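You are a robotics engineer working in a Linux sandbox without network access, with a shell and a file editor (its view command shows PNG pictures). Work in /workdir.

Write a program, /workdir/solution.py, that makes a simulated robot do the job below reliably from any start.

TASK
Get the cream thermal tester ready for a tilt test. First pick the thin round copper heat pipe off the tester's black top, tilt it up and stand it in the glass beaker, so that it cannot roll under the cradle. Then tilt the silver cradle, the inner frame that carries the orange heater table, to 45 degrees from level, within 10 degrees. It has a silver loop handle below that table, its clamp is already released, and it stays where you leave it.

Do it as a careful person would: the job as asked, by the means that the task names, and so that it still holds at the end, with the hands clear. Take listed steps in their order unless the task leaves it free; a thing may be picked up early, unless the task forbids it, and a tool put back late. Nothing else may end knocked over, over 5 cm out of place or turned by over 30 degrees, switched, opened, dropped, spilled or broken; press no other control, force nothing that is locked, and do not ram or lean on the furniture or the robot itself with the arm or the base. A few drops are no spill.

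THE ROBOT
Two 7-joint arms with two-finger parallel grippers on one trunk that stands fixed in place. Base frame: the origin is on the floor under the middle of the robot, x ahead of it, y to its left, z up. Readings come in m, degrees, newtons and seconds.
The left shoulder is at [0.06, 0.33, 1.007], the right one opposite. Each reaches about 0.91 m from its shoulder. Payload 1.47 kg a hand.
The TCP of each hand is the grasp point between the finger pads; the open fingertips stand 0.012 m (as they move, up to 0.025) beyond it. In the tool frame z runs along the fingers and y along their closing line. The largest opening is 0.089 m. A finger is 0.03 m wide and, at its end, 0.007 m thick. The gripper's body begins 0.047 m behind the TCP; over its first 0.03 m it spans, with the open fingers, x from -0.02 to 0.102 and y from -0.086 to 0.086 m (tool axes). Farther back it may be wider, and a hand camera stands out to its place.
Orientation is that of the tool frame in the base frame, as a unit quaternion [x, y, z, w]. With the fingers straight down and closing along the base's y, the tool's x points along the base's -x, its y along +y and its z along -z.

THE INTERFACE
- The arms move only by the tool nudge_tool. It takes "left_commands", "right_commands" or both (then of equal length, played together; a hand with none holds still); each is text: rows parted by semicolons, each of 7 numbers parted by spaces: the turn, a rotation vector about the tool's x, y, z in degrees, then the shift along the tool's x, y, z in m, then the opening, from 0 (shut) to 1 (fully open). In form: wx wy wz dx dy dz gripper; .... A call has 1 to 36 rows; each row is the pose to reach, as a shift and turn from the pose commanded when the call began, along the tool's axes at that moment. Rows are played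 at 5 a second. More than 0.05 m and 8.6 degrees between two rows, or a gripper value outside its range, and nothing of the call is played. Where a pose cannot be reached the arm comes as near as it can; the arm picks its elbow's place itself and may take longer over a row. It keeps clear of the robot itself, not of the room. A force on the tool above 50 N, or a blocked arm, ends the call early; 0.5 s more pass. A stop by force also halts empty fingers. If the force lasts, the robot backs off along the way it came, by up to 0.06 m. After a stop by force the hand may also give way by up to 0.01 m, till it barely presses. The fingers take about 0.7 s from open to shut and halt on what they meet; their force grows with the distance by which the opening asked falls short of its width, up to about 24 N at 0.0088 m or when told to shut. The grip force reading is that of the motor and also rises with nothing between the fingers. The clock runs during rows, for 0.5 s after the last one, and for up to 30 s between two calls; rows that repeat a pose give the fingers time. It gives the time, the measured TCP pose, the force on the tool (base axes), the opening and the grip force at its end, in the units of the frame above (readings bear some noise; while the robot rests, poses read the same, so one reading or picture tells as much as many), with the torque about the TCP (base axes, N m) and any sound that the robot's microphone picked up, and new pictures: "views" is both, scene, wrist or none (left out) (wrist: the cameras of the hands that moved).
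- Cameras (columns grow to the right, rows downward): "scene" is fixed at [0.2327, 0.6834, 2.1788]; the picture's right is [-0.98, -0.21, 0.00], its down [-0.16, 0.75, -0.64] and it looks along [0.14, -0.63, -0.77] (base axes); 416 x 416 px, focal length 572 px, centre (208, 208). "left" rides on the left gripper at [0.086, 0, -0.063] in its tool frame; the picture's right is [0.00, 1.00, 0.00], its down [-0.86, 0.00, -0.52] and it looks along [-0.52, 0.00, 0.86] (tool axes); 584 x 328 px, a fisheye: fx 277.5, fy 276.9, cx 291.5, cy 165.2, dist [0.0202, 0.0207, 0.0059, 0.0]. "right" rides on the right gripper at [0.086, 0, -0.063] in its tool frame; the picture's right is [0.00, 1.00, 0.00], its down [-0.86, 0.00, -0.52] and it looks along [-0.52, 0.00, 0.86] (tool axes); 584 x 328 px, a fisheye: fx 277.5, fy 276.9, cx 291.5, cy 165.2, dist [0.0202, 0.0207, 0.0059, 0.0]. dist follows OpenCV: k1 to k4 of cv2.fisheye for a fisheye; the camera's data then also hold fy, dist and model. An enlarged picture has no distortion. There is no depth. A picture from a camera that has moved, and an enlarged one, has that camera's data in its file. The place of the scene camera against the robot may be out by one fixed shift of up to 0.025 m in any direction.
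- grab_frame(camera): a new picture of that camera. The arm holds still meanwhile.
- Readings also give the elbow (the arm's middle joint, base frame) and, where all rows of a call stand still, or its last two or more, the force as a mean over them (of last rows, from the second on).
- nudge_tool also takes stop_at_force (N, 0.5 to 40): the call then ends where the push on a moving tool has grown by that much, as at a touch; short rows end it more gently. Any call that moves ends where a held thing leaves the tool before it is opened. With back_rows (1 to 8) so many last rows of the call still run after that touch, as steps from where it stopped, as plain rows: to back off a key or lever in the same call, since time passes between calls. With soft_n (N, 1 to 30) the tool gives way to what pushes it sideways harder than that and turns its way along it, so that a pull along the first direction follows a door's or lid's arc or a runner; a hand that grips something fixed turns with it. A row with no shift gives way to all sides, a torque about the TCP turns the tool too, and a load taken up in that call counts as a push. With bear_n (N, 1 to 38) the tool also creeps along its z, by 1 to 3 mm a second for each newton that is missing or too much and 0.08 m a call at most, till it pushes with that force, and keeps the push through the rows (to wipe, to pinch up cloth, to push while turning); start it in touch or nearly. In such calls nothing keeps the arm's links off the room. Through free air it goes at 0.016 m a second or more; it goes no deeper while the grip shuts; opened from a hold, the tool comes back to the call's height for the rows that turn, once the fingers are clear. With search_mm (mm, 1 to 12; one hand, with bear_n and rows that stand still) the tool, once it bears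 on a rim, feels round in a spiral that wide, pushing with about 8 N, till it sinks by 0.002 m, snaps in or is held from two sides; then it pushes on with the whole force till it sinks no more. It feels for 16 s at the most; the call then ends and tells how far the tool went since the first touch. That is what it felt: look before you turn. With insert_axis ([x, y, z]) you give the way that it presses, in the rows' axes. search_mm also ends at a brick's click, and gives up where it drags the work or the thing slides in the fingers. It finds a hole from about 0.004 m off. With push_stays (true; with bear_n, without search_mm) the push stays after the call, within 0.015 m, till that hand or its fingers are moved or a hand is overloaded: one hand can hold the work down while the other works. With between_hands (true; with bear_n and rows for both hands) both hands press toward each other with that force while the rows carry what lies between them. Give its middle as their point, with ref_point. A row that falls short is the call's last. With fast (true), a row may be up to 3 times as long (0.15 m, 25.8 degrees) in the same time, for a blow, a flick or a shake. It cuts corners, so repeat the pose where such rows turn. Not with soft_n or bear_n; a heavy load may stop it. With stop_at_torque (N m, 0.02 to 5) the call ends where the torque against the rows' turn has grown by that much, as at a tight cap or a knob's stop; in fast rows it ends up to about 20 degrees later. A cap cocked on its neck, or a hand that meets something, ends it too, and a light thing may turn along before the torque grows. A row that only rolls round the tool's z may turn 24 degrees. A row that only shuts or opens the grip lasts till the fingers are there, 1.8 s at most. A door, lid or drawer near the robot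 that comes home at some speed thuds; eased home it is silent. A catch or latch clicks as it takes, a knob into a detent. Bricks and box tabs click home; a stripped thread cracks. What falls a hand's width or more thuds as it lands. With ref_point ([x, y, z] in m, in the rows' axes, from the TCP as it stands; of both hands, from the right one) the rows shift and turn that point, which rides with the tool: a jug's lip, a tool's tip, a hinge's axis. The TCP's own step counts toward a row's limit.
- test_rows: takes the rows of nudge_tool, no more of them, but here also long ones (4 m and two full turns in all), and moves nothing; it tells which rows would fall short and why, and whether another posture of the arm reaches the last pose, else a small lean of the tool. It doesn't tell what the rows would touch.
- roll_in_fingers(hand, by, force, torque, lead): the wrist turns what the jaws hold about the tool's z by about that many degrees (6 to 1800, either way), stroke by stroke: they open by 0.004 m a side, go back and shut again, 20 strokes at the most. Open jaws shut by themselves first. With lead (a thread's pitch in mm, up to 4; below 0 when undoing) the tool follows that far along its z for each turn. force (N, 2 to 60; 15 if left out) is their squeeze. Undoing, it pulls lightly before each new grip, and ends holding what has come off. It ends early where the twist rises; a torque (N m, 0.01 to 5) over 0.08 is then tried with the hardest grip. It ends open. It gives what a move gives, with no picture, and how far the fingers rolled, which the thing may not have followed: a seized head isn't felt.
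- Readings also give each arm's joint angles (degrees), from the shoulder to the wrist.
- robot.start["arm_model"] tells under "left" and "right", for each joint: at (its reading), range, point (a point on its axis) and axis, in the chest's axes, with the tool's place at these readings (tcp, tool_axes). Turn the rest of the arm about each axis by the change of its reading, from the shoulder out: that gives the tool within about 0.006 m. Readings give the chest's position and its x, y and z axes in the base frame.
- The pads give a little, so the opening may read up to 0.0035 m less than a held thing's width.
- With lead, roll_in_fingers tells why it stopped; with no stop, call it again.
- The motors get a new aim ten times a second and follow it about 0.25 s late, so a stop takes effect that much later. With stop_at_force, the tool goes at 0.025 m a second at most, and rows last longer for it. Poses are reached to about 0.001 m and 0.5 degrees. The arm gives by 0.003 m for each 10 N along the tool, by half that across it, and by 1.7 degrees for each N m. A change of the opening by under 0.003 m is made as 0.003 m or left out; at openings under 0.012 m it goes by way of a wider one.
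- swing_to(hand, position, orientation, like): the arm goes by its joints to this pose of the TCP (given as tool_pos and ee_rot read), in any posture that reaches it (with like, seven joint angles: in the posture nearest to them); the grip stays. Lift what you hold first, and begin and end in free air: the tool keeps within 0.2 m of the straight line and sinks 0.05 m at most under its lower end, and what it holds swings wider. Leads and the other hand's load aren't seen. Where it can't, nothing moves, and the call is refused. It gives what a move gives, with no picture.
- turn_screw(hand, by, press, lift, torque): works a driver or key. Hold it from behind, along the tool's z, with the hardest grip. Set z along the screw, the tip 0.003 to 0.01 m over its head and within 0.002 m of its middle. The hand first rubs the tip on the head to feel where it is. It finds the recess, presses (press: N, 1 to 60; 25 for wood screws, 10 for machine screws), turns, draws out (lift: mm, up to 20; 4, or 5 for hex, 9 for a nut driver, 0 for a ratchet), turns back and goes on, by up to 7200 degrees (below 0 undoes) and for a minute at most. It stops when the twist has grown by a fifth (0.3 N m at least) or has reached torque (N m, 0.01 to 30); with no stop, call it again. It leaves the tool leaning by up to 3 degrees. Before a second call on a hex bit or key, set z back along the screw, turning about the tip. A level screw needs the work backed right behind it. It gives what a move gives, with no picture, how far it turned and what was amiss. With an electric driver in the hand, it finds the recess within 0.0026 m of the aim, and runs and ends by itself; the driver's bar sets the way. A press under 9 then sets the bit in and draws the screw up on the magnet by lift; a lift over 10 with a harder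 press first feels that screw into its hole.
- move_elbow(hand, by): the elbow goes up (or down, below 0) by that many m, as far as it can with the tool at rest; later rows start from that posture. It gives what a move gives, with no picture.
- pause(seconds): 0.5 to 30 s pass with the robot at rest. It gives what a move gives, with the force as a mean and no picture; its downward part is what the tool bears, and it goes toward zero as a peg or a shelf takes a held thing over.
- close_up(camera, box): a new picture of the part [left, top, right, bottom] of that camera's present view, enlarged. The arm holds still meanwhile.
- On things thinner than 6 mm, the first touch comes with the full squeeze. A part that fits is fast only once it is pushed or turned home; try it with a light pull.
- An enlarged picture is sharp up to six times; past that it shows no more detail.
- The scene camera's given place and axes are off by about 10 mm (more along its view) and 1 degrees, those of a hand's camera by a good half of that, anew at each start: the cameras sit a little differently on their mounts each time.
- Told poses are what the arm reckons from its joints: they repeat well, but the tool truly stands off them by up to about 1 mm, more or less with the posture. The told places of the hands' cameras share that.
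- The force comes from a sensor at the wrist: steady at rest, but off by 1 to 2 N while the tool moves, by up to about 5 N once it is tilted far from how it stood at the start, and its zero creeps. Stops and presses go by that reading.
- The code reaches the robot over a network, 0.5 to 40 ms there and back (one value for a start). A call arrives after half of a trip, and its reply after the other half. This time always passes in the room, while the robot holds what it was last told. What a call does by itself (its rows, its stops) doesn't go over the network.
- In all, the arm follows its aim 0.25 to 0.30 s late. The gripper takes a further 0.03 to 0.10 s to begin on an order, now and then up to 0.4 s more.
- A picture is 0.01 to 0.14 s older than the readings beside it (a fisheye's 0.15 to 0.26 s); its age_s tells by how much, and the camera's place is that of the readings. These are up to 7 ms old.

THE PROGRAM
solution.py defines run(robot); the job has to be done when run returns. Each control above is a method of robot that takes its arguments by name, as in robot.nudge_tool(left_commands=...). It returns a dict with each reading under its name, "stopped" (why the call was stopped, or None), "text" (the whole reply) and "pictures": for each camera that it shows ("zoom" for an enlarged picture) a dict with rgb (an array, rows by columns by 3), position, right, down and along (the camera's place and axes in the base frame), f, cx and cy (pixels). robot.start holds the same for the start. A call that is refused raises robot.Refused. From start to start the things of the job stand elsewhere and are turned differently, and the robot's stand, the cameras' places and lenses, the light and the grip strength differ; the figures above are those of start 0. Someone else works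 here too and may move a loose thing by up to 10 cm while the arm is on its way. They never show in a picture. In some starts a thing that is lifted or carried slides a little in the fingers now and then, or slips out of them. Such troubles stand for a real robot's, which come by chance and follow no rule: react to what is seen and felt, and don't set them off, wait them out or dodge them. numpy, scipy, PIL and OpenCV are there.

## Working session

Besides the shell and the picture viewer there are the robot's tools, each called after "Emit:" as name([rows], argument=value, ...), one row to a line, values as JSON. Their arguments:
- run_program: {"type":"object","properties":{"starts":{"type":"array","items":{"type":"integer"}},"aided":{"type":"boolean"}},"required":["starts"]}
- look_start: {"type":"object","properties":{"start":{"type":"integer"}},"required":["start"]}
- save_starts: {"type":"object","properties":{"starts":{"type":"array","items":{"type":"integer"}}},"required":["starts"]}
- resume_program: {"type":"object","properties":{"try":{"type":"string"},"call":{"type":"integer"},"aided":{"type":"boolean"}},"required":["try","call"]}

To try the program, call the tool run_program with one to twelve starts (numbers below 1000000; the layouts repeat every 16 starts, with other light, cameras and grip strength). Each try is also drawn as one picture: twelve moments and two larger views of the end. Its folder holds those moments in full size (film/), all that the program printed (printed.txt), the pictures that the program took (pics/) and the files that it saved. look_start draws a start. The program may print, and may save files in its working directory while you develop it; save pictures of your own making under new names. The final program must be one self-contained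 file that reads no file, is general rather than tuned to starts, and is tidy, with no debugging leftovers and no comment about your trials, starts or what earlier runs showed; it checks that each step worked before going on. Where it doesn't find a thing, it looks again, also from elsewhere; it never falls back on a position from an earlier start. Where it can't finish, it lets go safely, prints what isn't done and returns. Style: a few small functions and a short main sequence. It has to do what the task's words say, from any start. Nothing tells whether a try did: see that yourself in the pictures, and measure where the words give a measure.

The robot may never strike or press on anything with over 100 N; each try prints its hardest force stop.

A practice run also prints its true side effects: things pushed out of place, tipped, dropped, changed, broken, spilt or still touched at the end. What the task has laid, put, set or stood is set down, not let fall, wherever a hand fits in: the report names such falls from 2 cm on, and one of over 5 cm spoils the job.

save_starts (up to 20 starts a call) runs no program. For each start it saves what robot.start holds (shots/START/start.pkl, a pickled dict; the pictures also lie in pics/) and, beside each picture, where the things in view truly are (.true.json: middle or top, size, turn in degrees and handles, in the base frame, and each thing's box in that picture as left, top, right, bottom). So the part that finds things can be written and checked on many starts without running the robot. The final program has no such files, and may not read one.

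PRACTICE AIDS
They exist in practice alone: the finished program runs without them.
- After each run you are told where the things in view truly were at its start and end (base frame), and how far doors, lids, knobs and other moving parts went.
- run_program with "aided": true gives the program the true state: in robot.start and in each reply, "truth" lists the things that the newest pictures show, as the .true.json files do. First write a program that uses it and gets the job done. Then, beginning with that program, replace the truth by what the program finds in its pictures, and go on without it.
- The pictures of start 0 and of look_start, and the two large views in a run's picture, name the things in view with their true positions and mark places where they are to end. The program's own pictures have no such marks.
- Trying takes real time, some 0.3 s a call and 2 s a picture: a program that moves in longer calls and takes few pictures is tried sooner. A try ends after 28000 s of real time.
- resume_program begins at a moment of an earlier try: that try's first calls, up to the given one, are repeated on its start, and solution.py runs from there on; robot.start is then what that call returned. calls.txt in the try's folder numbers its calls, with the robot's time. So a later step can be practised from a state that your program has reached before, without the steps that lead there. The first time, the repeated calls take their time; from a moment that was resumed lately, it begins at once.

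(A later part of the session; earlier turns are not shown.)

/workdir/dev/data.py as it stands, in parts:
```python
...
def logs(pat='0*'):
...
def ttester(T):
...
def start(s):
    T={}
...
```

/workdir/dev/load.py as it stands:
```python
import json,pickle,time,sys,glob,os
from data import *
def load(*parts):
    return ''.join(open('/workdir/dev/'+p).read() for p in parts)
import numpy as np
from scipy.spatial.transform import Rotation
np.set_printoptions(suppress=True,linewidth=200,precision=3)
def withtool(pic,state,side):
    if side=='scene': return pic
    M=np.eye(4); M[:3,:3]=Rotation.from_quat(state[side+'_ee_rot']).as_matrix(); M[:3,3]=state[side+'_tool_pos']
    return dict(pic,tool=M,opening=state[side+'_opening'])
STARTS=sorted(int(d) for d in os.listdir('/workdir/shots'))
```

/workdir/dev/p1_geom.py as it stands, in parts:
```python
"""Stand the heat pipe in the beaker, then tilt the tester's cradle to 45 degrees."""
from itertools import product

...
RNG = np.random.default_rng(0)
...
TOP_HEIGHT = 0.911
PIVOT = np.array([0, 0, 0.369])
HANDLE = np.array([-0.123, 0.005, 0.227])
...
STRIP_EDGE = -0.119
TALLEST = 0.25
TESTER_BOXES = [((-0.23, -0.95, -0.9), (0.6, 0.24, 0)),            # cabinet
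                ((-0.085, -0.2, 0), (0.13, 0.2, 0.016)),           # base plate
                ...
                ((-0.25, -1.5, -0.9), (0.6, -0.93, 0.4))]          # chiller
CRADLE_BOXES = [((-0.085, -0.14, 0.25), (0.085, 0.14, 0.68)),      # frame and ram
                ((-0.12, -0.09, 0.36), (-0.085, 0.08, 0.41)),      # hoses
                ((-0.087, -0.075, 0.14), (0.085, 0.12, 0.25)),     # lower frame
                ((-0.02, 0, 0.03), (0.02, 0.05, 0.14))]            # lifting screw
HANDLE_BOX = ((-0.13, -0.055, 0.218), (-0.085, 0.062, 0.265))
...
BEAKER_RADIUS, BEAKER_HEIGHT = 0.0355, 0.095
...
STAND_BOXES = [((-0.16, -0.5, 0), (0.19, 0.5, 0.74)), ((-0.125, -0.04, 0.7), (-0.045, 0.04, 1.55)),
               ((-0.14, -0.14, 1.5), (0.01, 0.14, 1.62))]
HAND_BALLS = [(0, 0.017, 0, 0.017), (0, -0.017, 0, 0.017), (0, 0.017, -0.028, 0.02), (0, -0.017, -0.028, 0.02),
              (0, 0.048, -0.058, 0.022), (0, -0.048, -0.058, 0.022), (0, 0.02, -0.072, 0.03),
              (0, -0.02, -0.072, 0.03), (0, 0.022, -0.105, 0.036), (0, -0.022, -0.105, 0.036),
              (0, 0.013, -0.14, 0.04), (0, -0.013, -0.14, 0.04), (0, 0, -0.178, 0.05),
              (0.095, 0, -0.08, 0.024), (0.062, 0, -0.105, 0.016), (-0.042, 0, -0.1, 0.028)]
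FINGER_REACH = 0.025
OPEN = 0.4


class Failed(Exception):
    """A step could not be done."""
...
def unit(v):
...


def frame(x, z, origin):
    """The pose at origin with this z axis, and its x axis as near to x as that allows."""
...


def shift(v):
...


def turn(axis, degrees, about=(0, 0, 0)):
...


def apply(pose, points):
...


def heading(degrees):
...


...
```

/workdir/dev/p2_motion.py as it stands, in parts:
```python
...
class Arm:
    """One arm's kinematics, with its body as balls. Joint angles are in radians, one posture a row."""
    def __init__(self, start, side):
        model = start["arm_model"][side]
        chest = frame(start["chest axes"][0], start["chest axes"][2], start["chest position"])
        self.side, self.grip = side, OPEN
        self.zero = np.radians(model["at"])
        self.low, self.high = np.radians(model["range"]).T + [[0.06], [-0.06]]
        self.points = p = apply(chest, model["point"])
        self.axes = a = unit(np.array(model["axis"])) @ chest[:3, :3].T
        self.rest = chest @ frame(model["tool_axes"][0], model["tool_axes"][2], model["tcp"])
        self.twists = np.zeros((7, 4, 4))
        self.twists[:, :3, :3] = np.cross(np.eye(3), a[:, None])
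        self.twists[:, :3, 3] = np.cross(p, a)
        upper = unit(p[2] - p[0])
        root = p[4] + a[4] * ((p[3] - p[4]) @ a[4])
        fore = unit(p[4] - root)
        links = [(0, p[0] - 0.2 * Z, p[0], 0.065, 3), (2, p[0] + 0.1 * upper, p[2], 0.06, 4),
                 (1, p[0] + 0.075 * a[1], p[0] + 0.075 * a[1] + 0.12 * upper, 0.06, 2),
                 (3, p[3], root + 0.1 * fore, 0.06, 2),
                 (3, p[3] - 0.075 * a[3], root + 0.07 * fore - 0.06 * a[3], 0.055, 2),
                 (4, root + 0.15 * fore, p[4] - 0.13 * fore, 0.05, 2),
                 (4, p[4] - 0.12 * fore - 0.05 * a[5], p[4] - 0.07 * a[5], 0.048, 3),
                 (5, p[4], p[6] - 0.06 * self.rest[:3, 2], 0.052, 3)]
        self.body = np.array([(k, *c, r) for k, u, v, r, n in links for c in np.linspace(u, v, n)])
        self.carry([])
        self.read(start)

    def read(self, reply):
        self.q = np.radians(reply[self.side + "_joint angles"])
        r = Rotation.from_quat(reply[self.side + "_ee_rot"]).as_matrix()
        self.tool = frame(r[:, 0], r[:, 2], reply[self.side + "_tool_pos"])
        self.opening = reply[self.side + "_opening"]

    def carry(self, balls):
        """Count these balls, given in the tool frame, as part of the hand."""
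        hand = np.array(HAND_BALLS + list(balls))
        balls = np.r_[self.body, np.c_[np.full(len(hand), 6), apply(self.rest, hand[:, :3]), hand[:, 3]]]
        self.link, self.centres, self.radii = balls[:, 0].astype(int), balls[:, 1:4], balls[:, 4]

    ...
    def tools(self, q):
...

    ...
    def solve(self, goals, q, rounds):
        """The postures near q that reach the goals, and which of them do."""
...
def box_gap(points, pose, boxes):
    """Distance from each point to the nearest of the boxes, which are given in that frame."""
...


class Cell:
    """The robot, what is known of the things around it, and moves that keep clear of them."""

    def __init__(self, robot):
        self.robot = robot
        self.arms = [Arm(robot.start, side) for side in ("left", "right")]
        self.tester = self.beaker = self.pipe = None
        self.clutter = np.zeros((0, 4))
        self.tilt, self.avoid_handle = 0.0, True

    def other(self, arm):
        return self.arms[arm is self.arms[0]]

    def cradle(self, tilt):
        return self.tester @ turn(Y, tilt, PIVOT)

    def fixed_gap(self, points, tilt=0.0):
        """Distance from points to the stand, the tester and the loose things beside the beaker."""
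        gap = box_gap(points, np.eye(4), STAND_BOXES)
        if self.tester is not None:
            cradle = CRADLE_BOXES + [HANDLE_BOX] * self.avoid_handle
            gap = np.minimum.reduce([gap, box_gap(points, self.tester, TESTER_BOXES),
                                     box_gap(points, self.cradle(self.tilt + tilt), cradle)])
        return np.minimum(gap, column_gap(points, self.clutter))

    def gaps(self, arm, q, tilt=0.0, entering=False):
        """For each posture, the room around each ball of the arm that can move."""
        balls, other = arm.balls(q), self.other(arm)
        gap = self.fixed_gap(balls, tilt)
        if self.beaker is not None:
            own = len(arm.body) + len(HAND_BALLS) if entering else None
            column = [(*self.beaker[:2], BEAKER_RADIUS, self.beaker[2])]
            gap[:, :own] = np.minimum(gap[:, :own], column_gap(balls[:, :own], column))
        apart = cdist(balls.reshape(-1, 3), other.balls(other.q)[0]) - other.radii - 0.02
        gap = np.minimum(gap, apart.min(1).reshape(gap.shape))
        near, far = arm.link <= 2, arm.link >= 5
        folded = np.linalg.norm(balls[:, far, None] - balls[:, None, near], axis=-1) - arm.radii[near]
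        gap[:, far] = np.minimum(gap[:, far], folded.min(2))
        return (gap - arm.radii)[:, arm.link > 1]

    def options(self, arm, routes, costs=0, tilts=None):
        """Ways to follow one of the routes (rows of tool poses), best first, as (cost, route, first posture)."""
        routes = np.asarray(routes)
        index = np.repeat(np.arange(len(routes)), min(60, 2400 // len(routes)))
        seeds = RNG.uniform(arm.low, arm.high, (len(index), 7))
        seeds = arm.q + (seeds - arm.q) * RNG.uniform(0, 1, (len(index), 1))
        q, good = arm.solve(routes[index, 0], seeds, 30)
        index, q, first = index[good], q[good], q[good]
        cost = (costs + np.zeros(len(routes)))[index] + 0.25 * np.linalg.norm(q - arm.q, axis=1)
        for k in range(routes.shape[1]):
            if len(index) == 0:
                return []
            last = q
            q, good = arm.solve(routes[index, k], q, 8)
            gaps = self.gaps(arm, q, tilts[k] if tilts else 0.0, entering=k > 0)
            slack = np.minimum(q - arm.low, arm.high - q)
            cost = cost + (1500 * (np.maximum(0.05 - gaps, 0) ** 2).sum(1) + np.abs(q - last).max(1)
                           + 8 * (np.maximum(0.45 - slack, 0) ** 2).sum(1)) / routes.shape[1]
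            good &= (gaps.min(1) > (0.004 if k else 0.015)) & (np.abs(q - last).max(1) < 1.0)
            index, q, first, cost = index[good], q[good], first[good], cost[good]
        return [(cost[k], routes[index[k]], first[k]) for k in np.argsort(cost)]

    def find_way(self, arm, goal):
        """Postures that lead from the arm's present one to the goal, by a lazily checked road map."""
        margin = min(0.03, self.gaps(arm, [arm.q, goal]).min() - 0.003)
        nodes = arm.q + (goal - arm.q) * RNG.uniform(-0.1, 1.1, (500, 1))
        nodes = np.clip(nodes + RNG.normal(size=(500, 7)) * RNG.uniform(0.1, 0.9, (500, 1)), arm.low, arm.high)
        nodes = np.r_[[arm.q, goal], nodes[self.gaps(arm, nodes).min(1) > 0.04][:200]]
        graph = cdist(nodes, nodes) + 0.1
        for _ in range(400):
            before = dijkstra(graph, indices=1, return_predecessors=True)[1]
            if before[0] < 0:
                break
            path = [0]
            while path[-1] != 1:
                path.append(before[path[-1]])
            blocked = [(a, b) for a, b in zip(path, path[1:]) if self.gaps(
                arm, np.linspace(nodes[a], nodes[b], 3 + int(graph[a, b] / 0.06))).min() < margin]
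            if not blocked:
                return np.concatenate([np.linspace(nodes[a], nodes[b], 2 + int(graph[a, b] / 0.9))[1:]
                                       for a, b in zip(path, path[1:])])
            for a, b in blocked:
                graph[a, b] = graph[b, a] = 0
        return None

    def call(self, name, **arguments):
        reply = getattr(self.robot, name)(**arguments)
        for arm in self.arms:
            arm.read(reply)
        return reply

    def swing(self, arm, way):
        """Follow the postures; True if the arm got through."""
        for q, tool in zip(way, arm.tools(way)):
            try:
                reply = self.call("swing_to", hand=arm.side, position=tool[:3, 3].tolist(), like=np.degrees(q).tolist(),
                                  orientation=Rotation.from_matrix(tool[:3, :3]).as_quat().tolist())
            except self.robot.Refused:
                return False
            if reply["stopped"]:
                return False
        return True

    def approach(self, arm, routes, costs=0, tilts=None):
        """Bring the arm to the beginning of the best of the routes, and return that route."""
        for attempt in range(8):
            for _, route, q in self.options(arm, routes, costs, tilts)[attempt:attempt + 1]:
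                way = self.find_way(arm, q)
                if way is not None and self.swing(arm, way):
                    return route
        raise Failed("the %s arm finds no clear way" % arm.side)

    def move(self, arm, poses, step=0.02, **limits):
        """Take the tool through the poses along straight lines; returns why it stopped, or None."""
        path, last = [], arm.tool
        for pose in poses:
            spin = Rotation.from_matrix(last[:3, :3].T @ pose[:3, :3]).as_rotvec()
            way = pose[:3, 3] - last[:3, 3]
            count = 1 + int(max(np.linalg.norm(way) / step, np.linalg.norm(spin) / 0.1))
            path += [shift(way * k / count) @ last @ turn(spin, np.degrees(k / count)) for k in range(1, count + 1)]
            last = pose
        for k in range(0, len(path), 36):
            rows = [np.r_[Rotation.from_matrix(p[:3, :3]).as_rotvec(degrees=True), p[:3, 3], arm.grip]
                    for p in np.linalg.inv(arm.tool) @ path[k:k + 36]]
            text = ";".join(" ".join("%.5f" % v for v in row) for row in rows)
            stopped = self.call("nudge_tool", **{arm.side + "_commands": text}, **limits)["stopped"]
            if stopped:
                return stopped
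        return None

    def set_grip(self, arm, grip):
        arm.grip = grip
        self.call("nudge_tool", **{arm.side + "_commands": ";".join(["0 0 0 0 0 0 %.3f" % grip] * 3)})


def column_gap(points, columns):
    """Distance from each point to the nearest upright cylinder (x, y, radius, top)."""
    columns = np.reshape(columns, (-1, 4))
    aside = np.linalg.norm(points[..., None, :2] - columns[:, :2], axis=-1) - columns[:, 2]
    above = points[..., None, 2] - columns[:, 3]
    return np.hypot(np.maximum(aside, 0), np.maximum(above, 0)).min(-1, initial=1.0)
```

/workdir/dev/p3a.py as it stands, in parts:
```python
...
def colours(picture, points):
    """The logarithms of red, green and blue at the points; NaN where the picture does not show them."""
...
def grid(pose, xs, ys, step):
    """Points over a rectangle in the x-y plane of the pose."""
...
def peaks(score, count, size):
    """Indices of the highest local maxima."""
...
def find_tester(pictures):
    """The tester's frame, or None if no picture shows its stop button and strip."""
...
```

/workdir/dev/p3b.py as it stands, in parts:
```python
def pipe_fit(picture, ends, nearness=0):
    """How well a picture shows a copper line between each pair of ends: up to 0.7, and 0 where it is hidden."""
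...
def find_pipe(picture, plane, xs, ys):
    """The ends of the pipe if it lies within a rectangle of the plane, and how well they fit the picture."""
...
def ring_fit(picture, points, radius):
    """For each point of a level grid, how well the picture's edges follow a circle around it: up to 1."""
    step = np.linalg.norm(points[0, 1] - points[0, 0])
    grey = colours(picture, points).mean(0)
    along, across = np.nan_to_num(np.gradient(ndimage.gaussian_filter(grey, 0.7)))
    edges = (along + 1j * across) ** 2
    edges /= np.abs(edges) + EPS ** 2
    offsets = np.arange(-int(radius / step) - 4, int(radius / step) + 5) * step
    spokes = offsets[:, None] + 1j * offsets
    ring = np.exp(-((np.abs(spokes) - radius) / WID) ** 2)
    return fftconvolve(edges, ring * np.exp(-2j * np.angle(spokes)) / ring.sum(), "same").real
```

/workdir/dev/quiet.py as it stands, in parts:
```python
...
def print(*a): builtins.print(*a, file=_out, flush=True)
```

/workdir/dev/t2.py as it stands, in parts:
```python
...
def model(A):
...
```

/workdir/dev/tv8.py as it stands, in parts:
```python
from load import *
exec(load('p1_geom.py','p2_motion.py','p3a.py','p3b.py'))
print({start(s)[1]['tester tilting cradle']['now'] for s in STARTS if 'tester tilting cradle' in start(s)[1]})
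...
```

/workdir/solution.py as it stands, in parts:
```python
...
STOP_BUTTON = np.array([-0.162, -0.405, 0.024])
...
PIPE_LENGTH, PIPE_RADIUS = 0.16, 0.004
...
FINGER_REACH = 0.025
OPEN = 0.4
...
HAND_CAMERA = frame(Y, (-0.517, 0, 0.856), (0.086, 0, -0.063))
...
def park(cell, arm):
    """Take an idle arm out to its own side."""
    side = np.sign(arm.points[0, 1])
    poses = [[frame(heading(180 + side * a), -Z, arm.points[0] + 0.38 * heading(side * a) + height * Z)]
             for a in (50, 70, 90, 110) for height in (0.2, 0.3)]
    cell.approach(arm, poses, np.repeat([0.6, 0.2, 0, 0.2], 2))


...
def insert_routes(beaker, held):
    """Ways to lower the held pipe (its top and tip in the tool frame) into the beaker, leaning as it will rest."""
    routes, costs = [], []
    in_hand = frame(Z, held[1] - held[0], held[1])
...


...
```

```bash
cd /workdir/dev; mkdir -p old; cp p*.py old/
python3 - <<'E'
import re
s=open('p2_motion.py').read()
s=s.replace('''        self.low, self.high = np.radians(model["range"]).T + [[0.06], [-0.06]]
''','''        self.low, self.high = np.radians(model["range"]).T + [[0.15], [-0.15]]
        self.high[3] = min(self.high[3], np.radians(155))
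''')
s=s.replace('''        self.opening = reply[self.side + "_opening"]
''','''        self.opening, self.force = reply[self.side + "_opening"], np.array(reply[self.side + "_ft_force"])

    def own(self, picture):
        """The picture of this hand's camera, with what is needed to tell where the fingers are in it."""
        return dict(picture, tool=self.tool, opening=self.opening)
''')
s=s.replace('''        hand = np.array(HAND_BALLS + list(balls))
''','''        hand, self.loaded = np.array(HAND_BALLS + list(balls)), len(balls) > 0
''')
a=s.index('class Cell:'); b=s.index('def column_gap')
cg=s[b:].rstrip()+'\n\n\n'
cell='''class Cell:
    """The robot, what is known of the things around it, and moves that keep clear of them."""

    def __init__(self, robot):
        self.robot = robot
        self.arms = [Arm(robot.start, side) for side in ("left", "right")]
        self.tester = self.beaker = self.pipe = None
        self.clutter, self.unknown_height = np.zeros((0, 4)), TALLEST
        self.tilt, self.avoid_handle = 0.0, True

    def other(self, arm):
        return self.arms[arm is self.arms[0]]

    def cradle(self, tilt):
        return self.tester @ turn(Y, tilt, PIVOT)

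    def fixed_gap(self, points, tilt=0.0):
        """Distance from points to the stand, the tester and all that may be on its top but the beaker."""
        gap = box_gap(points, np.eye(4), STAND_BOXES)
        if self.tester is not None:
            unknown = ((STRIP_EDGE, -0.9, 0), (0.3, -0.2, self.unknown_height))
            cradle = CRADLE_BOXES + [HANDLE_BOX] * self.avoid_handle
            gap = np.minimum.reduce([gap, box_gap(points, self.tester, [CABINET, unknown] + FITTINGS),
                                     box_gap(points, self.cradle(self.tilt + tilt), cradle)])
        return np.minimum(gap, column_gap(points, self.clutter))

    def beaker_gap(self, points):
        return column_gap(points, [] if self.beaker is None else [(*self.beaker[:2], BEAKER_RADIUS, self.beaker[2])])

    def gaps(self, arm, q, tilt=0.0, entering=False):
        """For each posture, the room around each ball of the arm that can move. A load stays over the top."""
        balls, other = arm.balls(q), self.other(arm)
        gap, glass = self.fixed_gap(balls, tilt), self.beaker_gap(balls)
        if arm.loaded:
            load = np.s_[:, len(arm.body) + len(HAND_BALLS):]
            inside = apply(np.linalg.inv(self.tester), balls[load])[..., 0] - CABINET[0][0] + 0.05
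            glass[load] = np.minimum(inside, 1 if entering else glass[load])
        apart = cdist(balls.reshape(-1, 3), other.balls(other.q)[0]) - other.radii - 0.02
        gap = np.minimum.reduce([gap, glass, apart.min(1).reshape(gap.shape)])
        near, far = arm.link <= 2, arm.link >= 5
        folded = np.linalg.norm(balls[:, far, None] - balls[:, None, near], axis=-1) - arm.radii[near]
        gap[:, far] = np.minimum(gap[:, far], folded.min(2))
        return (gap - arm.radii)[:, arm.link > 1]

    def effort(self, arm, routes, q, tilts=None):
        """The cost of following each route (a row of tool poses) from its posture; infinite if that can't be done."""
        cost, live = np.zeros(len(routes)), np.arange(len(routes))
        for k in range(routes.shape[1]):
            if len(live):
                last = q
                q, good = arm.solve(routes[live, k], q, 8)
                gaps = self.gaps(arm, q, 0.0 if tilts is None else tilts[k], entering=k > 0)
                slack, jump = np.minimum(q - arm.low, arm.high - q), np.abs(q - last).max(1)
                cost[live] += 1500 * (np.maximum(0.05 - gaps, 0) ** 2).sum(1) + jump + 8 * (np.maximum(0.4 - slack, 0) ** 2).sum(1)
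                good &= (gaps.min(1) > 0.005) & (jump < 1.0)
                live, q = live[good], q[good]
        return np.where(np.isin(np.arange(len(routes)), live), cost / routes.shape[1], np.inf)

    def options(self, arm, routes, costs=0, tilts=None):
        """Ways to follow one of the routes, best first, as (cost, route, first posture)."""
        routes = np.asarray(routes)
        index = np.repeat(np.arange(len(routes)), min(80, 2400 // len(routes)))
        seeds = RNG.uniform(arm.low, arm.high, (len(index), 7))
        seeds = arm.q + (seeds - arm.q) * RNG.uniform(0, 1, (len(index), 1))
        q, good = arm.solve(routes[index, 0], seeds, 30)
        good &= self.gaps(arm, q).min(1) > 0.015
        index, q = index[good], q[good]
        cost = ((costs + np.zeros(len(routes)))[index] + 0.25 * np.linalg.norm(q - arm.q, axis=1)
                + self.effort(arm, routes[index], q, tilts))
        return [(cost[k], routes[index[k]], q[k]) for k in np.argsort(cost) if cost[k] < np.inf]

    def find_way(self, arm, goal):
        """Postures that lead from the arm's present one to the goal, by a lazily checked road map."""
        ends = self.gaps(arm, [arm.q, goal]).min(0)
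        margins = np.minimum(np.maximum(ends - 0.025, ends.min() - 0.003), 0.03)
        nodes = arm.q + (goal - arm.q) * RNG.uniform(-0.1, 1.1, (600, 1))
        nodes = np.clip(nodes + RNG.normal(size=(600, 7)) * RNG.uniform(0.05, 0.9, (600, 1)), arm.low, arm.high)
        nodes = np.r_[[arm.q, goal], nodes[self.gaps(arm, nodes).min(1) > 0.04][:200]]
        graph = cdist(nodes, nodes) + 0.1
        for _ in range(400):
            before = dijkstra(graph, indices=1, return_predecessors=True)[1]
            if before[0] < 0:
                break
            path = [0]
            while path[-1] != 1:
                path.append(before[path[-1]])
            blocked = [(a, b) for a, b in zip(path, path[1:]) if (self.gaps(
                arm, np.linspace(nodes[a], nodes[b], 3 + int(graph[a, b] / 0.06))) < margins).any()]
            if not blocked:
                return np.concatenate([np.linspace(nodes[a], nodes[b], 2 + int(graph[a, b] / 0.9))[1:]
                                       for a, b in zip(path, path[1:])])
            for a, b in blocked:
                graph[a, b] = graph[b, a] = 0
        return None

    def call(self, name, **arguments):
        reply = getattr(self.robot, name)(**arguments)
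        for arm in self.arms:
            arm.read(reply)
        for arm in self.arms:
            if arm.loaded and arm.opening < EMPTY:
                arm.carry([])
                raise Failed("the pipe left the fingers")
        return reply

    def picture(self, arm):
        return arm.own(self.robot.grab_frame(camera=arm.side)["pictures"][arm.side])

    def swing(self, arm, way):
        """Follow the postures; True if the arm got through."""
        for q, tool in zip(way, arm.tools(way)):
            try:
                reply = self.call("swing_to", hand=arm.side, position=tool[:3, 3].tolist(), like=np.degrees(q).tolist(),
                                  orientation=Rotation.from_matrix(tool[:3, :3]).as_quat().tolist())
            except self.robot.Refused:
                return False
            if reply["stopped"]:
                return False
        return True

    def approach(self, arm, routes, costs=0, tilts=None):
        """Bring the arm to the beginning of the best of the routes, and return that route."""
        tried = []
        for _ in range(8):
            fresh = ((route, q) for _, route, q in self.options(arm, routes, costs, tilts)
                     if all(np.linalg.norm(q - old) > 0.5 for old in tried))
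            for route, q in islice(fresh, 1):
                tried.append(q)
                way = self.find_way(arm, q)
                if way is not None and self.swing(arm, way):
                    return route
        raise Failed("the %s arm finds no clear way" % arm.side)

    def move(self, arm, poses, step=0.02, **limits):
        """Take the tool through the poses along straight lines; True if it got to the last one."""
        path, last = [], arm.tool
        for pose in poses:
            spin = Rotation.from_matrix(last[:3, :3].T @ pose[:3, :3]).as_rotvec()
            way = pose[:3, 3] - last[:3, 3]
            count = 1 + int(max(np.linalg.norm(way) / step, np.linalg.norm(spin) / 0.1))
            path += [shift(way * k / count) @ last @ turn(spin, np.degrees(k / count)) for k in range(1, count + 1)]
            last = pose
        for k in range(0, len(path), 36):
            rows = [np.r_[Rotation.from_matrix(p[:3, :3]).as_rotvec(degrees=True), p[:3, 3], arm.grip]
                    for p in np.linalg.inv(arm.tool) @ path[k:k + 36]]
            text = ";".join(" ".join("%.5f" % v for v in row) for row in rows)
            if self.call("nudge_tool", **{arm.side + "_commands": text}, **limits)["stopped"]:
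                return False
        return np.linalg.norm(arm.tool[:3, 3] - last[:3, 3]) < 0.008

    def set_grip(self, arm, grip):
        arm.grip = grip
        arm.carry([])
        self.call("nudge_tool", **{arm.side + "_commands": ";".join(["0 0 0 0 0 0 %.3f" % grip] * 3)})


'''
s=s[:a]+cg+cell
open('p2_motion.py','w').write(s)

s=open('p1_geom.py').read()
s=s.replace('from itertools import product','from itertools import islice, product')
a=s.index('TESTER_BOXES'); b=s.index('CRADLE_BOXES')
s=s[:a]+'''CABINET = ((-0.23, -0.95, -0.9), (0.6, 0.24, 0))
FITTINGS = [((-0.085, -0.2, 0), (0.13, 0.2, 0.016)),               # base plate
            ((-0.075, -0.168, 0), (0.075, 0.22, 0.45)),            # uprights and clamp
            ((-0.18, -0.425, 0), (-0.144, -0.385, 0.03)),          # emergency stop
            ((-0.25, -1.5, -0.9), (0.6, -0.93, 0.4))]              # chiller
'''+s[b:]
s=s.replace("OPEN = 0.4\n","OPEN, EMPTY = 0.4, 0.003\nGOAL_TILT = 45\n")
open('p1_geom.py','w').write(s)

s=open('p3a.py').read()+open('p3b.py').read()
s=s.replace('EPS ** 2','0.02 ** 2').replace('/ WID','/ 0.0025')
s=s.rstrip()+'''


def beaker_fit(picture, rims):
    """For each point of a level grid, how well the picture shows the beaker's rim there and its floor below: up to 1."""
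    floor = ring_fit(picture, rims - (BEAKER_HEIGHT - 0.004) * Z, BEAKER_RADIUS - 0.0045)
    return (2 * ring_fit(picture, rims, BEAKER_RADIUS - 0.002) + ndimage.maximum_filter(floor, 5)) / 3


def find_clutter(pictures, tester):
    """Columns (x, y, radius, top) around the pale, tall things that stand on the black top."""
    ground = grid(tester, (STRIP_EDGE, 0.3), (-0.9, -0.2), 0.005)
    strip = grid(tester, (STRIP_EDGE - 0.06, STRIP_EDGE - 0.02), (-0.9, 0.2), 0.02)
    heights, votes = np.arange(0, TALLEST, 0.01), []
    for picture in pictures:
        dark, light = (np.nanmedian(colours(picture, points).max(0)) for points in (ground, strip))
        points = ground[:, :, None] + np.outer(heights, Z)
        points[:, :, 0] += 0.058 * unit((picture["position"] - ground) * (X + Y))
        values = colours(picture, points)
        solid = values.max(0) + SAT * np.ptp(values, axis=0)
        votes.append(np.nan_to_num(np.clip(5 * (solid - dark) / (light - dark) - 2, -1, 1)))
    votes = np.sum(votes, 0) / np.maximum(np.count_nonzero(votes, 0), 2)
    standing = ndimage.gaussian_filter(0.7 * votes[..., 1:11].mean(2) - 0.3 * votes[..., 0], 2.5, mode="constant")
    columns = []
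    for k in peaks(standing, 4, 15):
        if standing[k] > 0.55:
            axis = votes[np.linalg.norm(ground - ground[k], axis=-1) < 0.012].mean(0)
            columns.append((*ground[k][:2], 0.047, TOP_HEIGHT + heights[11:][axis[11:] < -0.3].min(initial=TALLEST)))
    return np.reshape(columns, (-1, 4))


'''
open('p3_see.py','w').write(s)
E
rm p3a.py p3b.py p3c.py
cat > tv7.py <<'E'
from load import *
exec(load('p1_geom.py','p2_motion.py','p3_see.py'))
for name,L in logs(sys.argv[1]):
    tt=ttester(L[-1]['truth']); out=[name[-2:]]
    P=[withtool(e['pic'],e['state'],e['cam']) for e in L if e['tag']=='survey' or (e['tag']=='start' and e['cam']=='right')][:4]
    for SAT in map(float,sys.argv[2:]):
        C=find_clutter(P,tt); c=apply(np.linalg.inv(tt),np.c_[C[:,:2],C[:,3]]); out.append('|')
        for p in((0.043,-0.465,0),(0.093,-0.395,0)):
            d=c-p; k=np.linalg.norm(d[:,:2],axis=1).argmin(); out.append('%4d%4d%4d '%tuple(1000*d[k]))
        out.append(len(C))
    print(*out)
E
python3 tv7.py '011*' 0 0.5 1
```

```text
32 |   -6  -4 149    38   0 250  2 |   -6   0 159    23  10 250  2 |   -6   5 159    18  10 250  3
33 |   -6  10 179    -1  10 250  2 |   -1  15 169    -6  20 250  2 |   -1  15 179   -11  20 250  2
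34 |  -16   0 159   -11  15 250  2 |  -16   0 159    -1  10 250  3 |  -16   0 159     3   0 250  3
35 |  -11  -4 149     3  15 250  2 |  -11  -4 149    -1  20 250  2 |  -11  -4 149     3  15 250  2
36 |  -11  10 169    -6  25 250  2 |  -11  15 169    -6  30 250  2 |  -11  20 179     3  30 149  2
37 |   -6   0 159    -1  15 250  2 |   -1   0 159    -1  20 250  2 |   -1   5 159     8  20 250  2
38 |  -11 -14 179    23  10 250  2 |  -11  -9 189     8  15 250  3 |   -1   5 169     8  20 250  3
39 |   -6  10 169    -1  15 250  2 |   -6  15 169    -1  20 250  2 |   -6  15 169     3  10 250  2
40 |  -21  -9 159    -6  10 250  3 |  -21  -4 219   -11  15 250  3 |  -21  -4 229    -1  10 250  3
41 |  -16   0 179    -6  10 250  2 |  -11   0 169    -6  10 250  2 |  -11   5 169    -1  10 250  3
42 |   -1 -14 149     3  10 250  2 |    3  -9 149     8  15 250  2 |    3  -4 159    13  20 250  2
43 |   -6   5 199    -1  25 250  2 |   -6   5 209   -11  25 250  3 |   -6  10 250    -6  30 250  3
```

```bash
cd /workdir/dev; sed -i 's/SAT \* np.ptp/0.4 * np.ptp/' p3_see.py
cat > p4_task.py <<'E'
# ---------------------------------------------------------------- looking around

def park(cell, arm):
    """Take an idle arm out to its own side."""
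    side = np.sign(arm.points[0, 1])
    poses = [[frame(heading(180 + side * a), -Z, arm.points[0] + 0.38 * heading(side * a) + height * Z)]
             for a in (50, 70, 90, 110) for height in (0.2, 0.3)]
    cell.approach(arm, poses, np.repeat([0.6, 0.2, 0, 0.2], 2))


def view(cell, arm, target, distances, elevations, azimuths=range(0, 360, 45), rolls=(0, 90, 180, 270)):
    """A picture of the target from a place with a clear line of sight; earlier choices are preferred."""
    poses, costs = [], []
    for (rank, distance), elevation, azimuth in product(enumerate(distances), elevations, azimuths):
        eye = target + distance * (np.sin(np.radians(elevation)) * Z + np.cos(np.radians(elevation)) * heading(azimuth))
        sight = cell.fixed_gap(np.linspace(target + 0.03 * Z, eye, 12)[2:]).min()
        for roll in rolls:
            camera = frame(heading(azimuth + 90 + roll), target - eye, eye) @ turn(X, -8)
            poses.append([camera @ np.linalg.inv(HAND_CAMERA)])
            costs.append(0.5 * rank + abs(elevation - elevations[0]) / 25 + 60 * max(0.05 - sight, 0))
    cell.approach(arm, poses, np.array(costs))
    return cell.picture(arm)


def locate_tester(cell):
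    """Find the tester with the hands' cameras, lifting and turning them till they show it."""
    pictures = [arm.own(cell.robot.start["pictures"][arm.side]) for arm in cell.arms]
    homes = [arm.tool for arm in cell.arms]
    for spin in (0, 50, -50, 100, -100, None):
        cell.tester = find_tester(pictures)
        if cell.tester is not None:
            return
        if spin is not None:
            for arm, home in zip(cell.arms, homes):
                cell.move(arm, [shift(0.1 * Z) @ home @ turn(Z, spin)])
            pictures = [cell.picture(arm) for arm in cell.arms]
    raise Failed("the tester is not in sight")


def locate_beaker(cell, arm, guesses):
    """Look down at each guess from close by, till the beaker is seen there."""
    for guess in guesses:
        for _ in range(2):
            rims = grid(shift(guess), (-0.18, 0.18), (-0.18, 0.18), 0.0015)
            fit = beaker_fit(view(cell, arm, guess, (0.2, 0.26), (80, 65)), rims)
            found = rims[np.unravel_index(fit.argmax(), fit.shape)]
            print("beaker", found, fit.max(), np.linalg.norm(found - guess))  # DEV
            if fit.max() > 0.52 and np.linalg.norm(found - guess) < 0.03:
                cell.beaker = found
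                return
            if fit.max() < 0.45:
                break
            guess = found
    raise Failed("the beaker is not in sight")


def survey(cell, arm):
    """Look over the whole top from three places, others each time: for the tall things, the beaker and the pipe."""
    cell.unknown_height, cell.beaker = TALLEST, None
    front = np.degrees(np.arctan2(cell.tester[1, 0], cell.tester[0, 0])) + 180
    pictures = [view(cell, arm, apply(cell.tester, (-0.04, y, 0) + RNG.uniform(-0.03, 0.03, 3) * (X + Y)), (0.46, 0.4),
                     (75, 65), front + np.array([-15, 0, 15]), (0, 180)) for y in (-0.6, -0.42, -0.24)]
    tester = find_tester(pictures)
    cell.tester = cell.tester if tester is None else tester
    cell.clutter, cell.unknown_height = find_clutter(pictures, cell.tester), BEAKER_HEIGHT
    rims = grid(cell.tester @ shift(BEAKER_HEIGHT * Z), *WORK_AREA, 0.0015)
    fit = np.mean([ndimage.maximum_filter(beaker_fit(picture, rims), 9) for picture in pictures], 0)
    button = (*apply(cell.tester, STOP_BUTTON)[:2], 0.04, 2)
    fit = ndimage.gaussian_filter(fit, 2) - 0.15 * (column_gap(rims, [button, *cell.clutter]) < 0.015)
    print("clutter", cell.clutter, [(rims[k], fit[k]) for k in peaks(fit, 3, 61)])  # DEV
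    locate_beaker(cell, arm, [rims[k] for k in peaks(fit, 4, 61)])
    cell.clutter = cell.clutter[np.linalg.norm(cell.clutter[:, :2] - cell.beaker[:2], axis=1) > 0.045]
    cell.unknown_height = 0
    locate_pipe(cell, pictures)


def locate_pipe(cell, pictures):
    plane = cell.tester @ shift(PIPE_RADIUS * Z)
    ends, fit = max((find_pipe(picture, plane, *WORK_AREA) for picture in pictures), key=lambda found: found[1])
    print("pipe", ends.mean(0), fit)  # DEV
    cell.pipe = ends if fit > 0.3 else None
    if cell.pipe is None:
        raise Failed("the pipe is not in sight")


def pipe_stands(cell, arm):
    """Whether two pictures from different sides show the pipe rising from the beaker's floor through its rim."""
    cell.clutter = np.r_[cell.clutter, [(*cell.beaker[:2], 0.055, TOP_HEIGHT + 0.15)]]
    feet, rims = (cell.beaker - depth * Z + 0.036 * np.sqrt(RNG.random((3000, 1))) * heading(RNG.uniform(0, 360, 3000))
                  for depth in (BEAKER_HEIGHT - 0.005, 0))
    ends = np.stack([feet, feet + PIPE_LENGTH * unit(rims - feet)], 1)
    azimuths, seen = np.arange(0, 360, 30), 0
    for _ in range(3):
        picture = view(cell, arm, cell.beaker - 0.02 * Z, (0.28, 0.35), (55, 70), azimuths, (0, 180))
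        print("stands", pipe_fit(picture, ends).max())  # DEV
        seen += pipe_fit(picture, ends).max() > 0.3
        if seen == 2:
            return True
        azimuths = azimuths[heading(azimuths) @ unit((picture["position"] - cell.beaker) * (X + Y)) < 0.8]
    return False


# ---------------------------------------------------------------- the pipe

def pipe_frame(ends):
    return frame(ends[1] - ends[0], Z, ends[0])


def grasp_routes(pipe, stubs, leans):
    """Ways down to the pipe for the fingertips, a stub's length from either end and leaning along it."""
    routes, costs = [], []
    for (near, far), stub, lean, camera_side in product((pipe, pipe[::-1]), stubs, leans, (-1, 1)):
        along = unit(far - near)
        tips = near + stub * along + (0.015 * abs(np.sin(np.radians(lean))) - PIPE_RADIUS) * Z
        grasp = frame(camera_side * along, -Z, tips) @ turn(Y, lean) @ shift(-FINGER_REACH * Z)
        routes.append([grasp @ shift(-back * Z) for back in (0.12, 0.06, 0.003)])
        costs.append(0.5 * (camera_side > 0) + abs(lean) / max(leans) + 0.5 * (stub != stubs[0]))
    return np.array(routes), np.array(costs)


def correction(cell, arm, planned):
    """Look at the pipe again; the small motion from where it was planned to be to where it is."""
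    locate_pipe(cell, [cell.picture(arm)])
    seen = min(cell.pipe, cell.pipe[::-1], key=lambda ends: np.linalg.norm(ends - planned))
    if np.linalg.norm(seen - planned, axis=1).max() > 0.028:
        raise Failed("the pipe lies elsewhere now")
    return pipe_frame(seen) @ np.linalg.inv(pipe_frame(planned))


def touch_down(cell, arm, pose):
    """Go slowly down past the pose till the fingertips meet the top; True if they did."""
    return not cell.move(arm, [shift(-0.014 * Z) @ pose], 0.0012, stop_at_force=4)


def grip_pipe(cell, arm, stubs, leans):
    """Shut the fingers on the lying pipe; returns the tool's pose above it."""
    planned = cell.pipe
    above, _, grasp = cell.approach(arm, *grasp_routes(planned, stubs, leans))
    motion = correction(cell, arm, planned)
    try:
        if not cell.move(arm, [motion @ above, shift(0.012 * Z) @ motion @ grasp], 0.012, stop_at_force=6):
            raise Failed("something is in the way to the pipe")
        motion = correction(cell, arm, planned)
        cell.move(arm, [shift(0.01 * Z) @ motion @ grasp])
        if not touch_down(cell, arm, motion @ grasp):
            raise Failed("the fingers did not reach the top")
        cell.move(arm, [shift(-0.0012 * Z) @ arm.tool])
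        cell.set_grip(arm, 0)
        if not 0.005 < arm.opening < 0.011:
            raise Failed("the fingers missed the pipe")
    except Failed:
        cell.set_grip(arm, OPEN)
        cell.move(arm, [shift(0.01 * Z) @ arm.tool, motion @ above])
        raise
    return motion @ above


def slide_clear(cell, arm):
    """Draw a pipe that lies too near to something tall out to where an upright hand fits over its end."""
    grip_pipe(cell, arm, (0.03, 0.055, 0.08), (0, 12, -12, 25, -25, 40, -40, 55, -55))
    lifted, points = shift(0.006 * Z) @ arm.tool, np.linspace(*cell.pipe, 12)
    routes, costs = [], []
    for far, way, spin in product((0.04, 0.08, 0.13, 0.19), range(0, 360, 20), range(-60, 61, 20)):
        motions = [shift(f * far * heading(way)) @ turn(Z, f * spin, lifted[:3, 3]) for f in np.linspace(0, 1, 6)]
        swept = np.array([apply(motion, points) for motion in motions])
        beside = np.minimum.reduce([box_gap(swept, cell.tester, FITTINGS), cell.beaker_gap(swept),
                                    column_gap(swept, cell.clutter)]).min(1)
        ends = swept[-1, [2, -3]]
        room = np.minimum(cell.fixed_gap(ends + 0.2 * Z), column_gap(ends, cell.clutter)).max()
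        local = apply(np.linalg.inv(cell.tester), swept[-1])
        if beside.min() > min(beside[0] - 0.002, 0.015) and local[:, 0].min() > STRIP_EDGE + 0.01:
            routes.append([motion @ lifted for motion in motions] + [motions[-1] @ lifted @ shift(-0.08 * Z)])
            costs.append(50 * max(0.15 - room, 0) + 60 * max(0.06 - beside[-1], 0) + 4 * far + abs(spin) / 100)
    if routes:
        costs = costs + cell.effort(arm, np.array(routes), np.tile(arm.q, (len(routes), 1)))
    if np.min(costs, initial=np.inf) < np.inf:
        route = routes[np.argmin(costs)]
        cell.move(arm, route[:-1], 0.012)
        touch_down(cell, arm, arm.tool)
    cell.set_grip(arm, OPEN)
    cell.move(arm, [shift(0.003 * Z) @ arm.tool, arm.tool @ shift(-0.12 * Z)])
    locate_pipe(cell, [cell.picture(arm)])


def insert_routes(beaker, held):
    """Ways to lower the held pipe (its top and tip in the tool frame) into the beaker, leaning as it will rest."""
    routes, costs = [], []
    in_hand = frame(Z, held[1] - held[0], held[1])
    for azimuth, lean in product(range(0, 360, 15), (18, 10)):
        down = -np.cos(np.radians(lean)) * Z - np.sin(np.radians(lean)) * heading(azimuth)
        foot = beaker - BEAKER_HEIGHT / 2 * Z + down * (BEAKER_HEIGHT / 2 - 0.004) / -down[2]
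        tools = [frame(heading(azimuth), down, tip) @ np.linalg.inv(in_hand)
                 for tip in (beaker + 0.035 * Z, beaker - 0.015 * Z, foot + 0.025 * Z, foot)]
        routes.append(tools + [tools[-1] @ shift(-0.1 * Z)])
        costs.append((18 - lean) / 16)
    return np.array(routes), np.array(costs)


def lower_into_beaker(cell, arm, held):
    """Tilt the pipe up over the beaker and lower it till it bears on the floor there."""
    for _ in range(2):
        locate_beaker(cell, arm, [cell.beaker])
        above, inside, low, foot, _ = cell.approach(arm, *insert_routes(cell.beaker, held))
        if cell.move(arm, [inside, low], 0.012, stop_at_force=5):
            if not cell.move(arm, [shift(-0.02 * Z) @ foot], 0.0015, stop_at_force=2):
                print("bottom", arm.tool[2, 3] - foot[2, 3])  # DEV
                return
        cell.move(arm, [shift(0.01 * Z) @ arm.tool, above])
    raise Failed("the pipe does not go into the beaker")


def carry_to_beaker(cell, arm):
    """Pick the pipe up by its end and stand it in the beaker; if that fails, lay it back."""
    above = grip_pipe(cell, arm, *FIRM_GRASPS)
    taken, held = arm.tool, apply(np.linalg.inv(arm.tool), cell.pipe) * (X + Z)
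    held, cell.pipe = held[np.argsort(np.abs(held[:, 0]))], None
    arm.carry([(*point, 0.005) for point in np.linspace(*held, 11)[:-1]])
    try:
        cell.move(arm, [shift(0.02 * Z) @ taken, above], 0.012)
        lower_into_beaker(cell, arm, held)
    finally:
        if arm.loaded and FAILED_MARK:
            cell.approach(arm, [[above]])
            cell.move(arm, [shift(0.008 * Z) @ taken])
            touch_down(cell, arm, taken)
    cell.set_grip(arm, OPEN)
    cell.move(arm, [arm.tool @ shift(-0.1 * Z)])
E
```

```text
(no output)
```

```bash
cd /workdir/dev; python3 - <<'E'
s=open('p4_task.py').read()
a=s.index('    finally:\n        if arm.loaded and')
s=s[:a]+'''    except Failed:
        if arm.loaded:
            cell.approach(arm, [[above]])
        raise
    cell.set_grip(arm, OPEN)
    cell.move(arm, [arm.tool @ shift(-0.1 * Z)])


def let_go(cell, arm):
    """Open the hand; a pipe that it still holds is first set down below it."""
    loaded, here = arm.loaded, arm.tool
    arm.carry([])
    if loaded:
        cell.move(arm, [shift(-0.4 * Z) @ here], 0.003, stop_at_force=4)
    cell.set_grip(arm, OPEN)
    if loaded:
        cell.move(arm, [here])


def stand_pipe(cell, arm):
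    """Work on till the pipe is seen to stand in the beaker."""
    for _ in range(14):
        try:
            if cell.pipe is None:
                if cell.beaker is not None and pipe_stands(cell, arm):
                    return
                survey(cell, arm)
            if cell.options(arm, *grasp_routes(cell.pipe, *FIRM_GRASPS)):
                carry_to_beaker(cell, arm)
            else:
                slide_clear(cell, arm)
        except Failed as trouble:
            print("Once more, as", trouble)
            let_go(cell, arm)
    raise Failed("the pipe was not seen to stand in the beaker")


# ---------------------------------------------------------------- the cradle

def handle_routes(cell):
    """Ways to take the handle's bar between the pads, swing it up and back off; their costs; the cradle's turn on the way."""
    routes, costs = [], []
    tilts = (GOAL_TILT - cell.tilt) * np.array([0, 0, 1, 2, 3, 3]) / 3
    for yaw, pitch, roll in product((0, 15, -15, 30, -30), (0, -15, 15), (1, -1)):
        grasp = shift(HANDLE) @ turn(Y, pitch) @ turn(Z, yaw) @ frame(roll * Y, X, (-0.006, 0, 0))
        routes.append([cell.cradle(cell.tilt + tilt) @ grasp @ shift(-back * Z)
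                       for tilt, back in zip(tilts, (0.07, 0, 0, 0, 0, 0.08))])
        costs.append(abs(yaw) / 40 + abs(pitch) / 40)
    return np.array(routes), np.array(costs), tilts


def swing_handle(cell, arm):
    """Grip the bar and take it along its arc, giving way across the arc; True if it got to the goal in the fingers."""
    def spoke():
        return (apply(np.linalg.inv(cell.tester), arm.tool[:3, 3]) - PIVOT) * (X + Z)

    first, before, unloaded = spoke(), cell.tilt, arm.force
    cell.set_grip(arm, 0)
    for _ in range(10):
        if not 0.005 < arm.opening < 0.013:
            return False
        cell.tilt = before + np.degrees(np.arctan2(np.cross(first, spoke())[1], first @ spoke()))
        print("tilt", cell.tilt, arm.force - unloaded, arm.opening)  # DEV
        if cell.tilt > GOAL_TILT - 1:
            return True
        along = cell.tester[:3, :3] @ unit(np.cross(Y, spoke()))
        pull = arm.force - unloaded
        give = shift((pull - pull @ along * along) / 8000)
        grip = np.linalg.inv(cell.cradle(cell.tilt)) @ arm.tool
        tilts = np.linspace(cell.tilt, min(cell.tilt + 8, GOAL_TILT + 0.5), 6)[1:]
        cell.move(arm, [give @ cell.cradle(tilt) @ grip for tilt in tilts], stop_at_force=25)
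    return False


def tilt_cradle(cell):
    """Tilt the cradle by its handle, with the arm that does so more easily; after a miss, look at the tester again."""
    cell.avoid_handle = False
    for _ in range(3):
        plan = handle_routes(cell)
        arm = min(cell.arms, key=lambda arm: min((way[0] for way in cell.options(arm, *plan)), default=np.inf))
        route = cell.approach(arm, *plan)
        if not cell.move(arm, route[1:2], 0.012, stop_at_force=6):
            cell.move(arm, [arm.tool @ shift(-0.008 * Z)])
        done = swing_handle(cell, arm)
        cell.set_grip(arm, OPEN)
        cell.move(arm, [arm.tool @ shift(-0.08 * Z)])
        if done:
            return
        tester = find_tester([view(cell, arm, apply(cell.tester, (STRIP_EDGE, -0.25, 0)), (0.35, 0.42), (75, 60))])
        cell.tester = cell.tester if tester is None else tester
        park(cell, arm)
    raise Failed("the handle did not come along")


def run(robot):
    cell = Cell(robot)
    left, right = cell.arms
    to_do = ["standing the pipe in the beaker", "tilting the cradle"]
    try:
        for arm in cell.arms:
            cell.set_grip(arm, OPEN)
        locate_tester(cell)
        park(cell, left)
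        stand_pipe(cell, right)
        to_do.pop(0)
        park(cell, right)
        tilt_cradle(cell)
        print("The pipe stands in the beaker and the cradle is tilted by %.0f degrees." % cell.tilt)
    except (Failed, robot.Refused) as trouble:
        for arm in cell.arms:
            let_go(cell, arm)
        print("Not done: %s (%s)." % (" and ".join(to_do), trouble))
'''
s=s.replace('''        for arm in cell.arms:
            cell.set_grip(arm, OPEN)
        locate_tester(cell)
''','''        locate_tester(cell)
        for arm in cell.arms:
            cell.set_grip(arm, OPEN)
''')
open('p4_task.py','w').write(s)
s=open('p1_geom.py').read()
s=s.replace("TALLEST = 0.25\n","WORK_AREA, TALLEST = ((-0.24, 0.32), (-0.9, 0.1)), 0.25\n")
s=s.replace("GOAL_TILT = 45\n","FIRM_GRASPS = (0.03, 0.02), (0, 5, -5)                             # lengths from the pipe's end, leans\nGOAL_TILT = 45\n")
open('p1_geom.py','w').write(s)
E
grep -h -E "^(touch|15 |45 )" ../runs/011_start3[2-5]/trace.txt | cut -c1-170
```

```text
touch dz -0.0022000000000000908 [-0.3, -0.5, 1.1] z [ 0.  0. -1.] y [-0.7547  0.6561  0.    ] 0.0358
touch dz -0.0034971087697229786 [0.3, 0.3, 0.8] z [ 0.0337  0.2396 -0.9703] y [-0.9903  0.1392  0.    ] 0.0351
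touch dz -0.0037193323970342584 [-0.4, 0.2, 0.8] z [ 0.017   0.1207 -0.9925] y [-0.9903  0.1392  0.    ] 0.036
touch dz -0.0034971087697229786 [-0.2, 0.2, 1.0] z [ 0.0295  0.2401 -0.9703] y [-0.9925  0.1219  0.    ] 0.036
15 0.0084 [12.0, -5.1, -10.0] [-0.1, 0.0, -0.01] 12.2
45 0.0084 [8.3, -3.6, -17.5] [-0.17, 0.01, 0.1] 44.2
touch dz -0.0037193323970342584 [-0.2, 0.3, 0.6] z [ 0.096  -0.075  -0.9925] y [-0.6157 -0.788   0.    ] 0.0356
15 0.0083 [10.4, -1.9, -12.1] [0.13, 0.03, -0.02] 12.2
45 0.0083 [8.1, -2.4, -16.9] [0.09, -0.02, -0.15] 44.6
touch dz -0.0038000000000000256 [-0.2, 0.0, 0.4] z [ 0.  0. -1.] y [-0.8192  0.5736  0.    ] 0.0356
15 0.0084 [17.2, -5.5, -9.1] [0.17, -0.02, 0.33] 12.0
45 0.0084 [16.0, -5.9, -18.4] [0.13, 0.1, 0.07] 43.8
```

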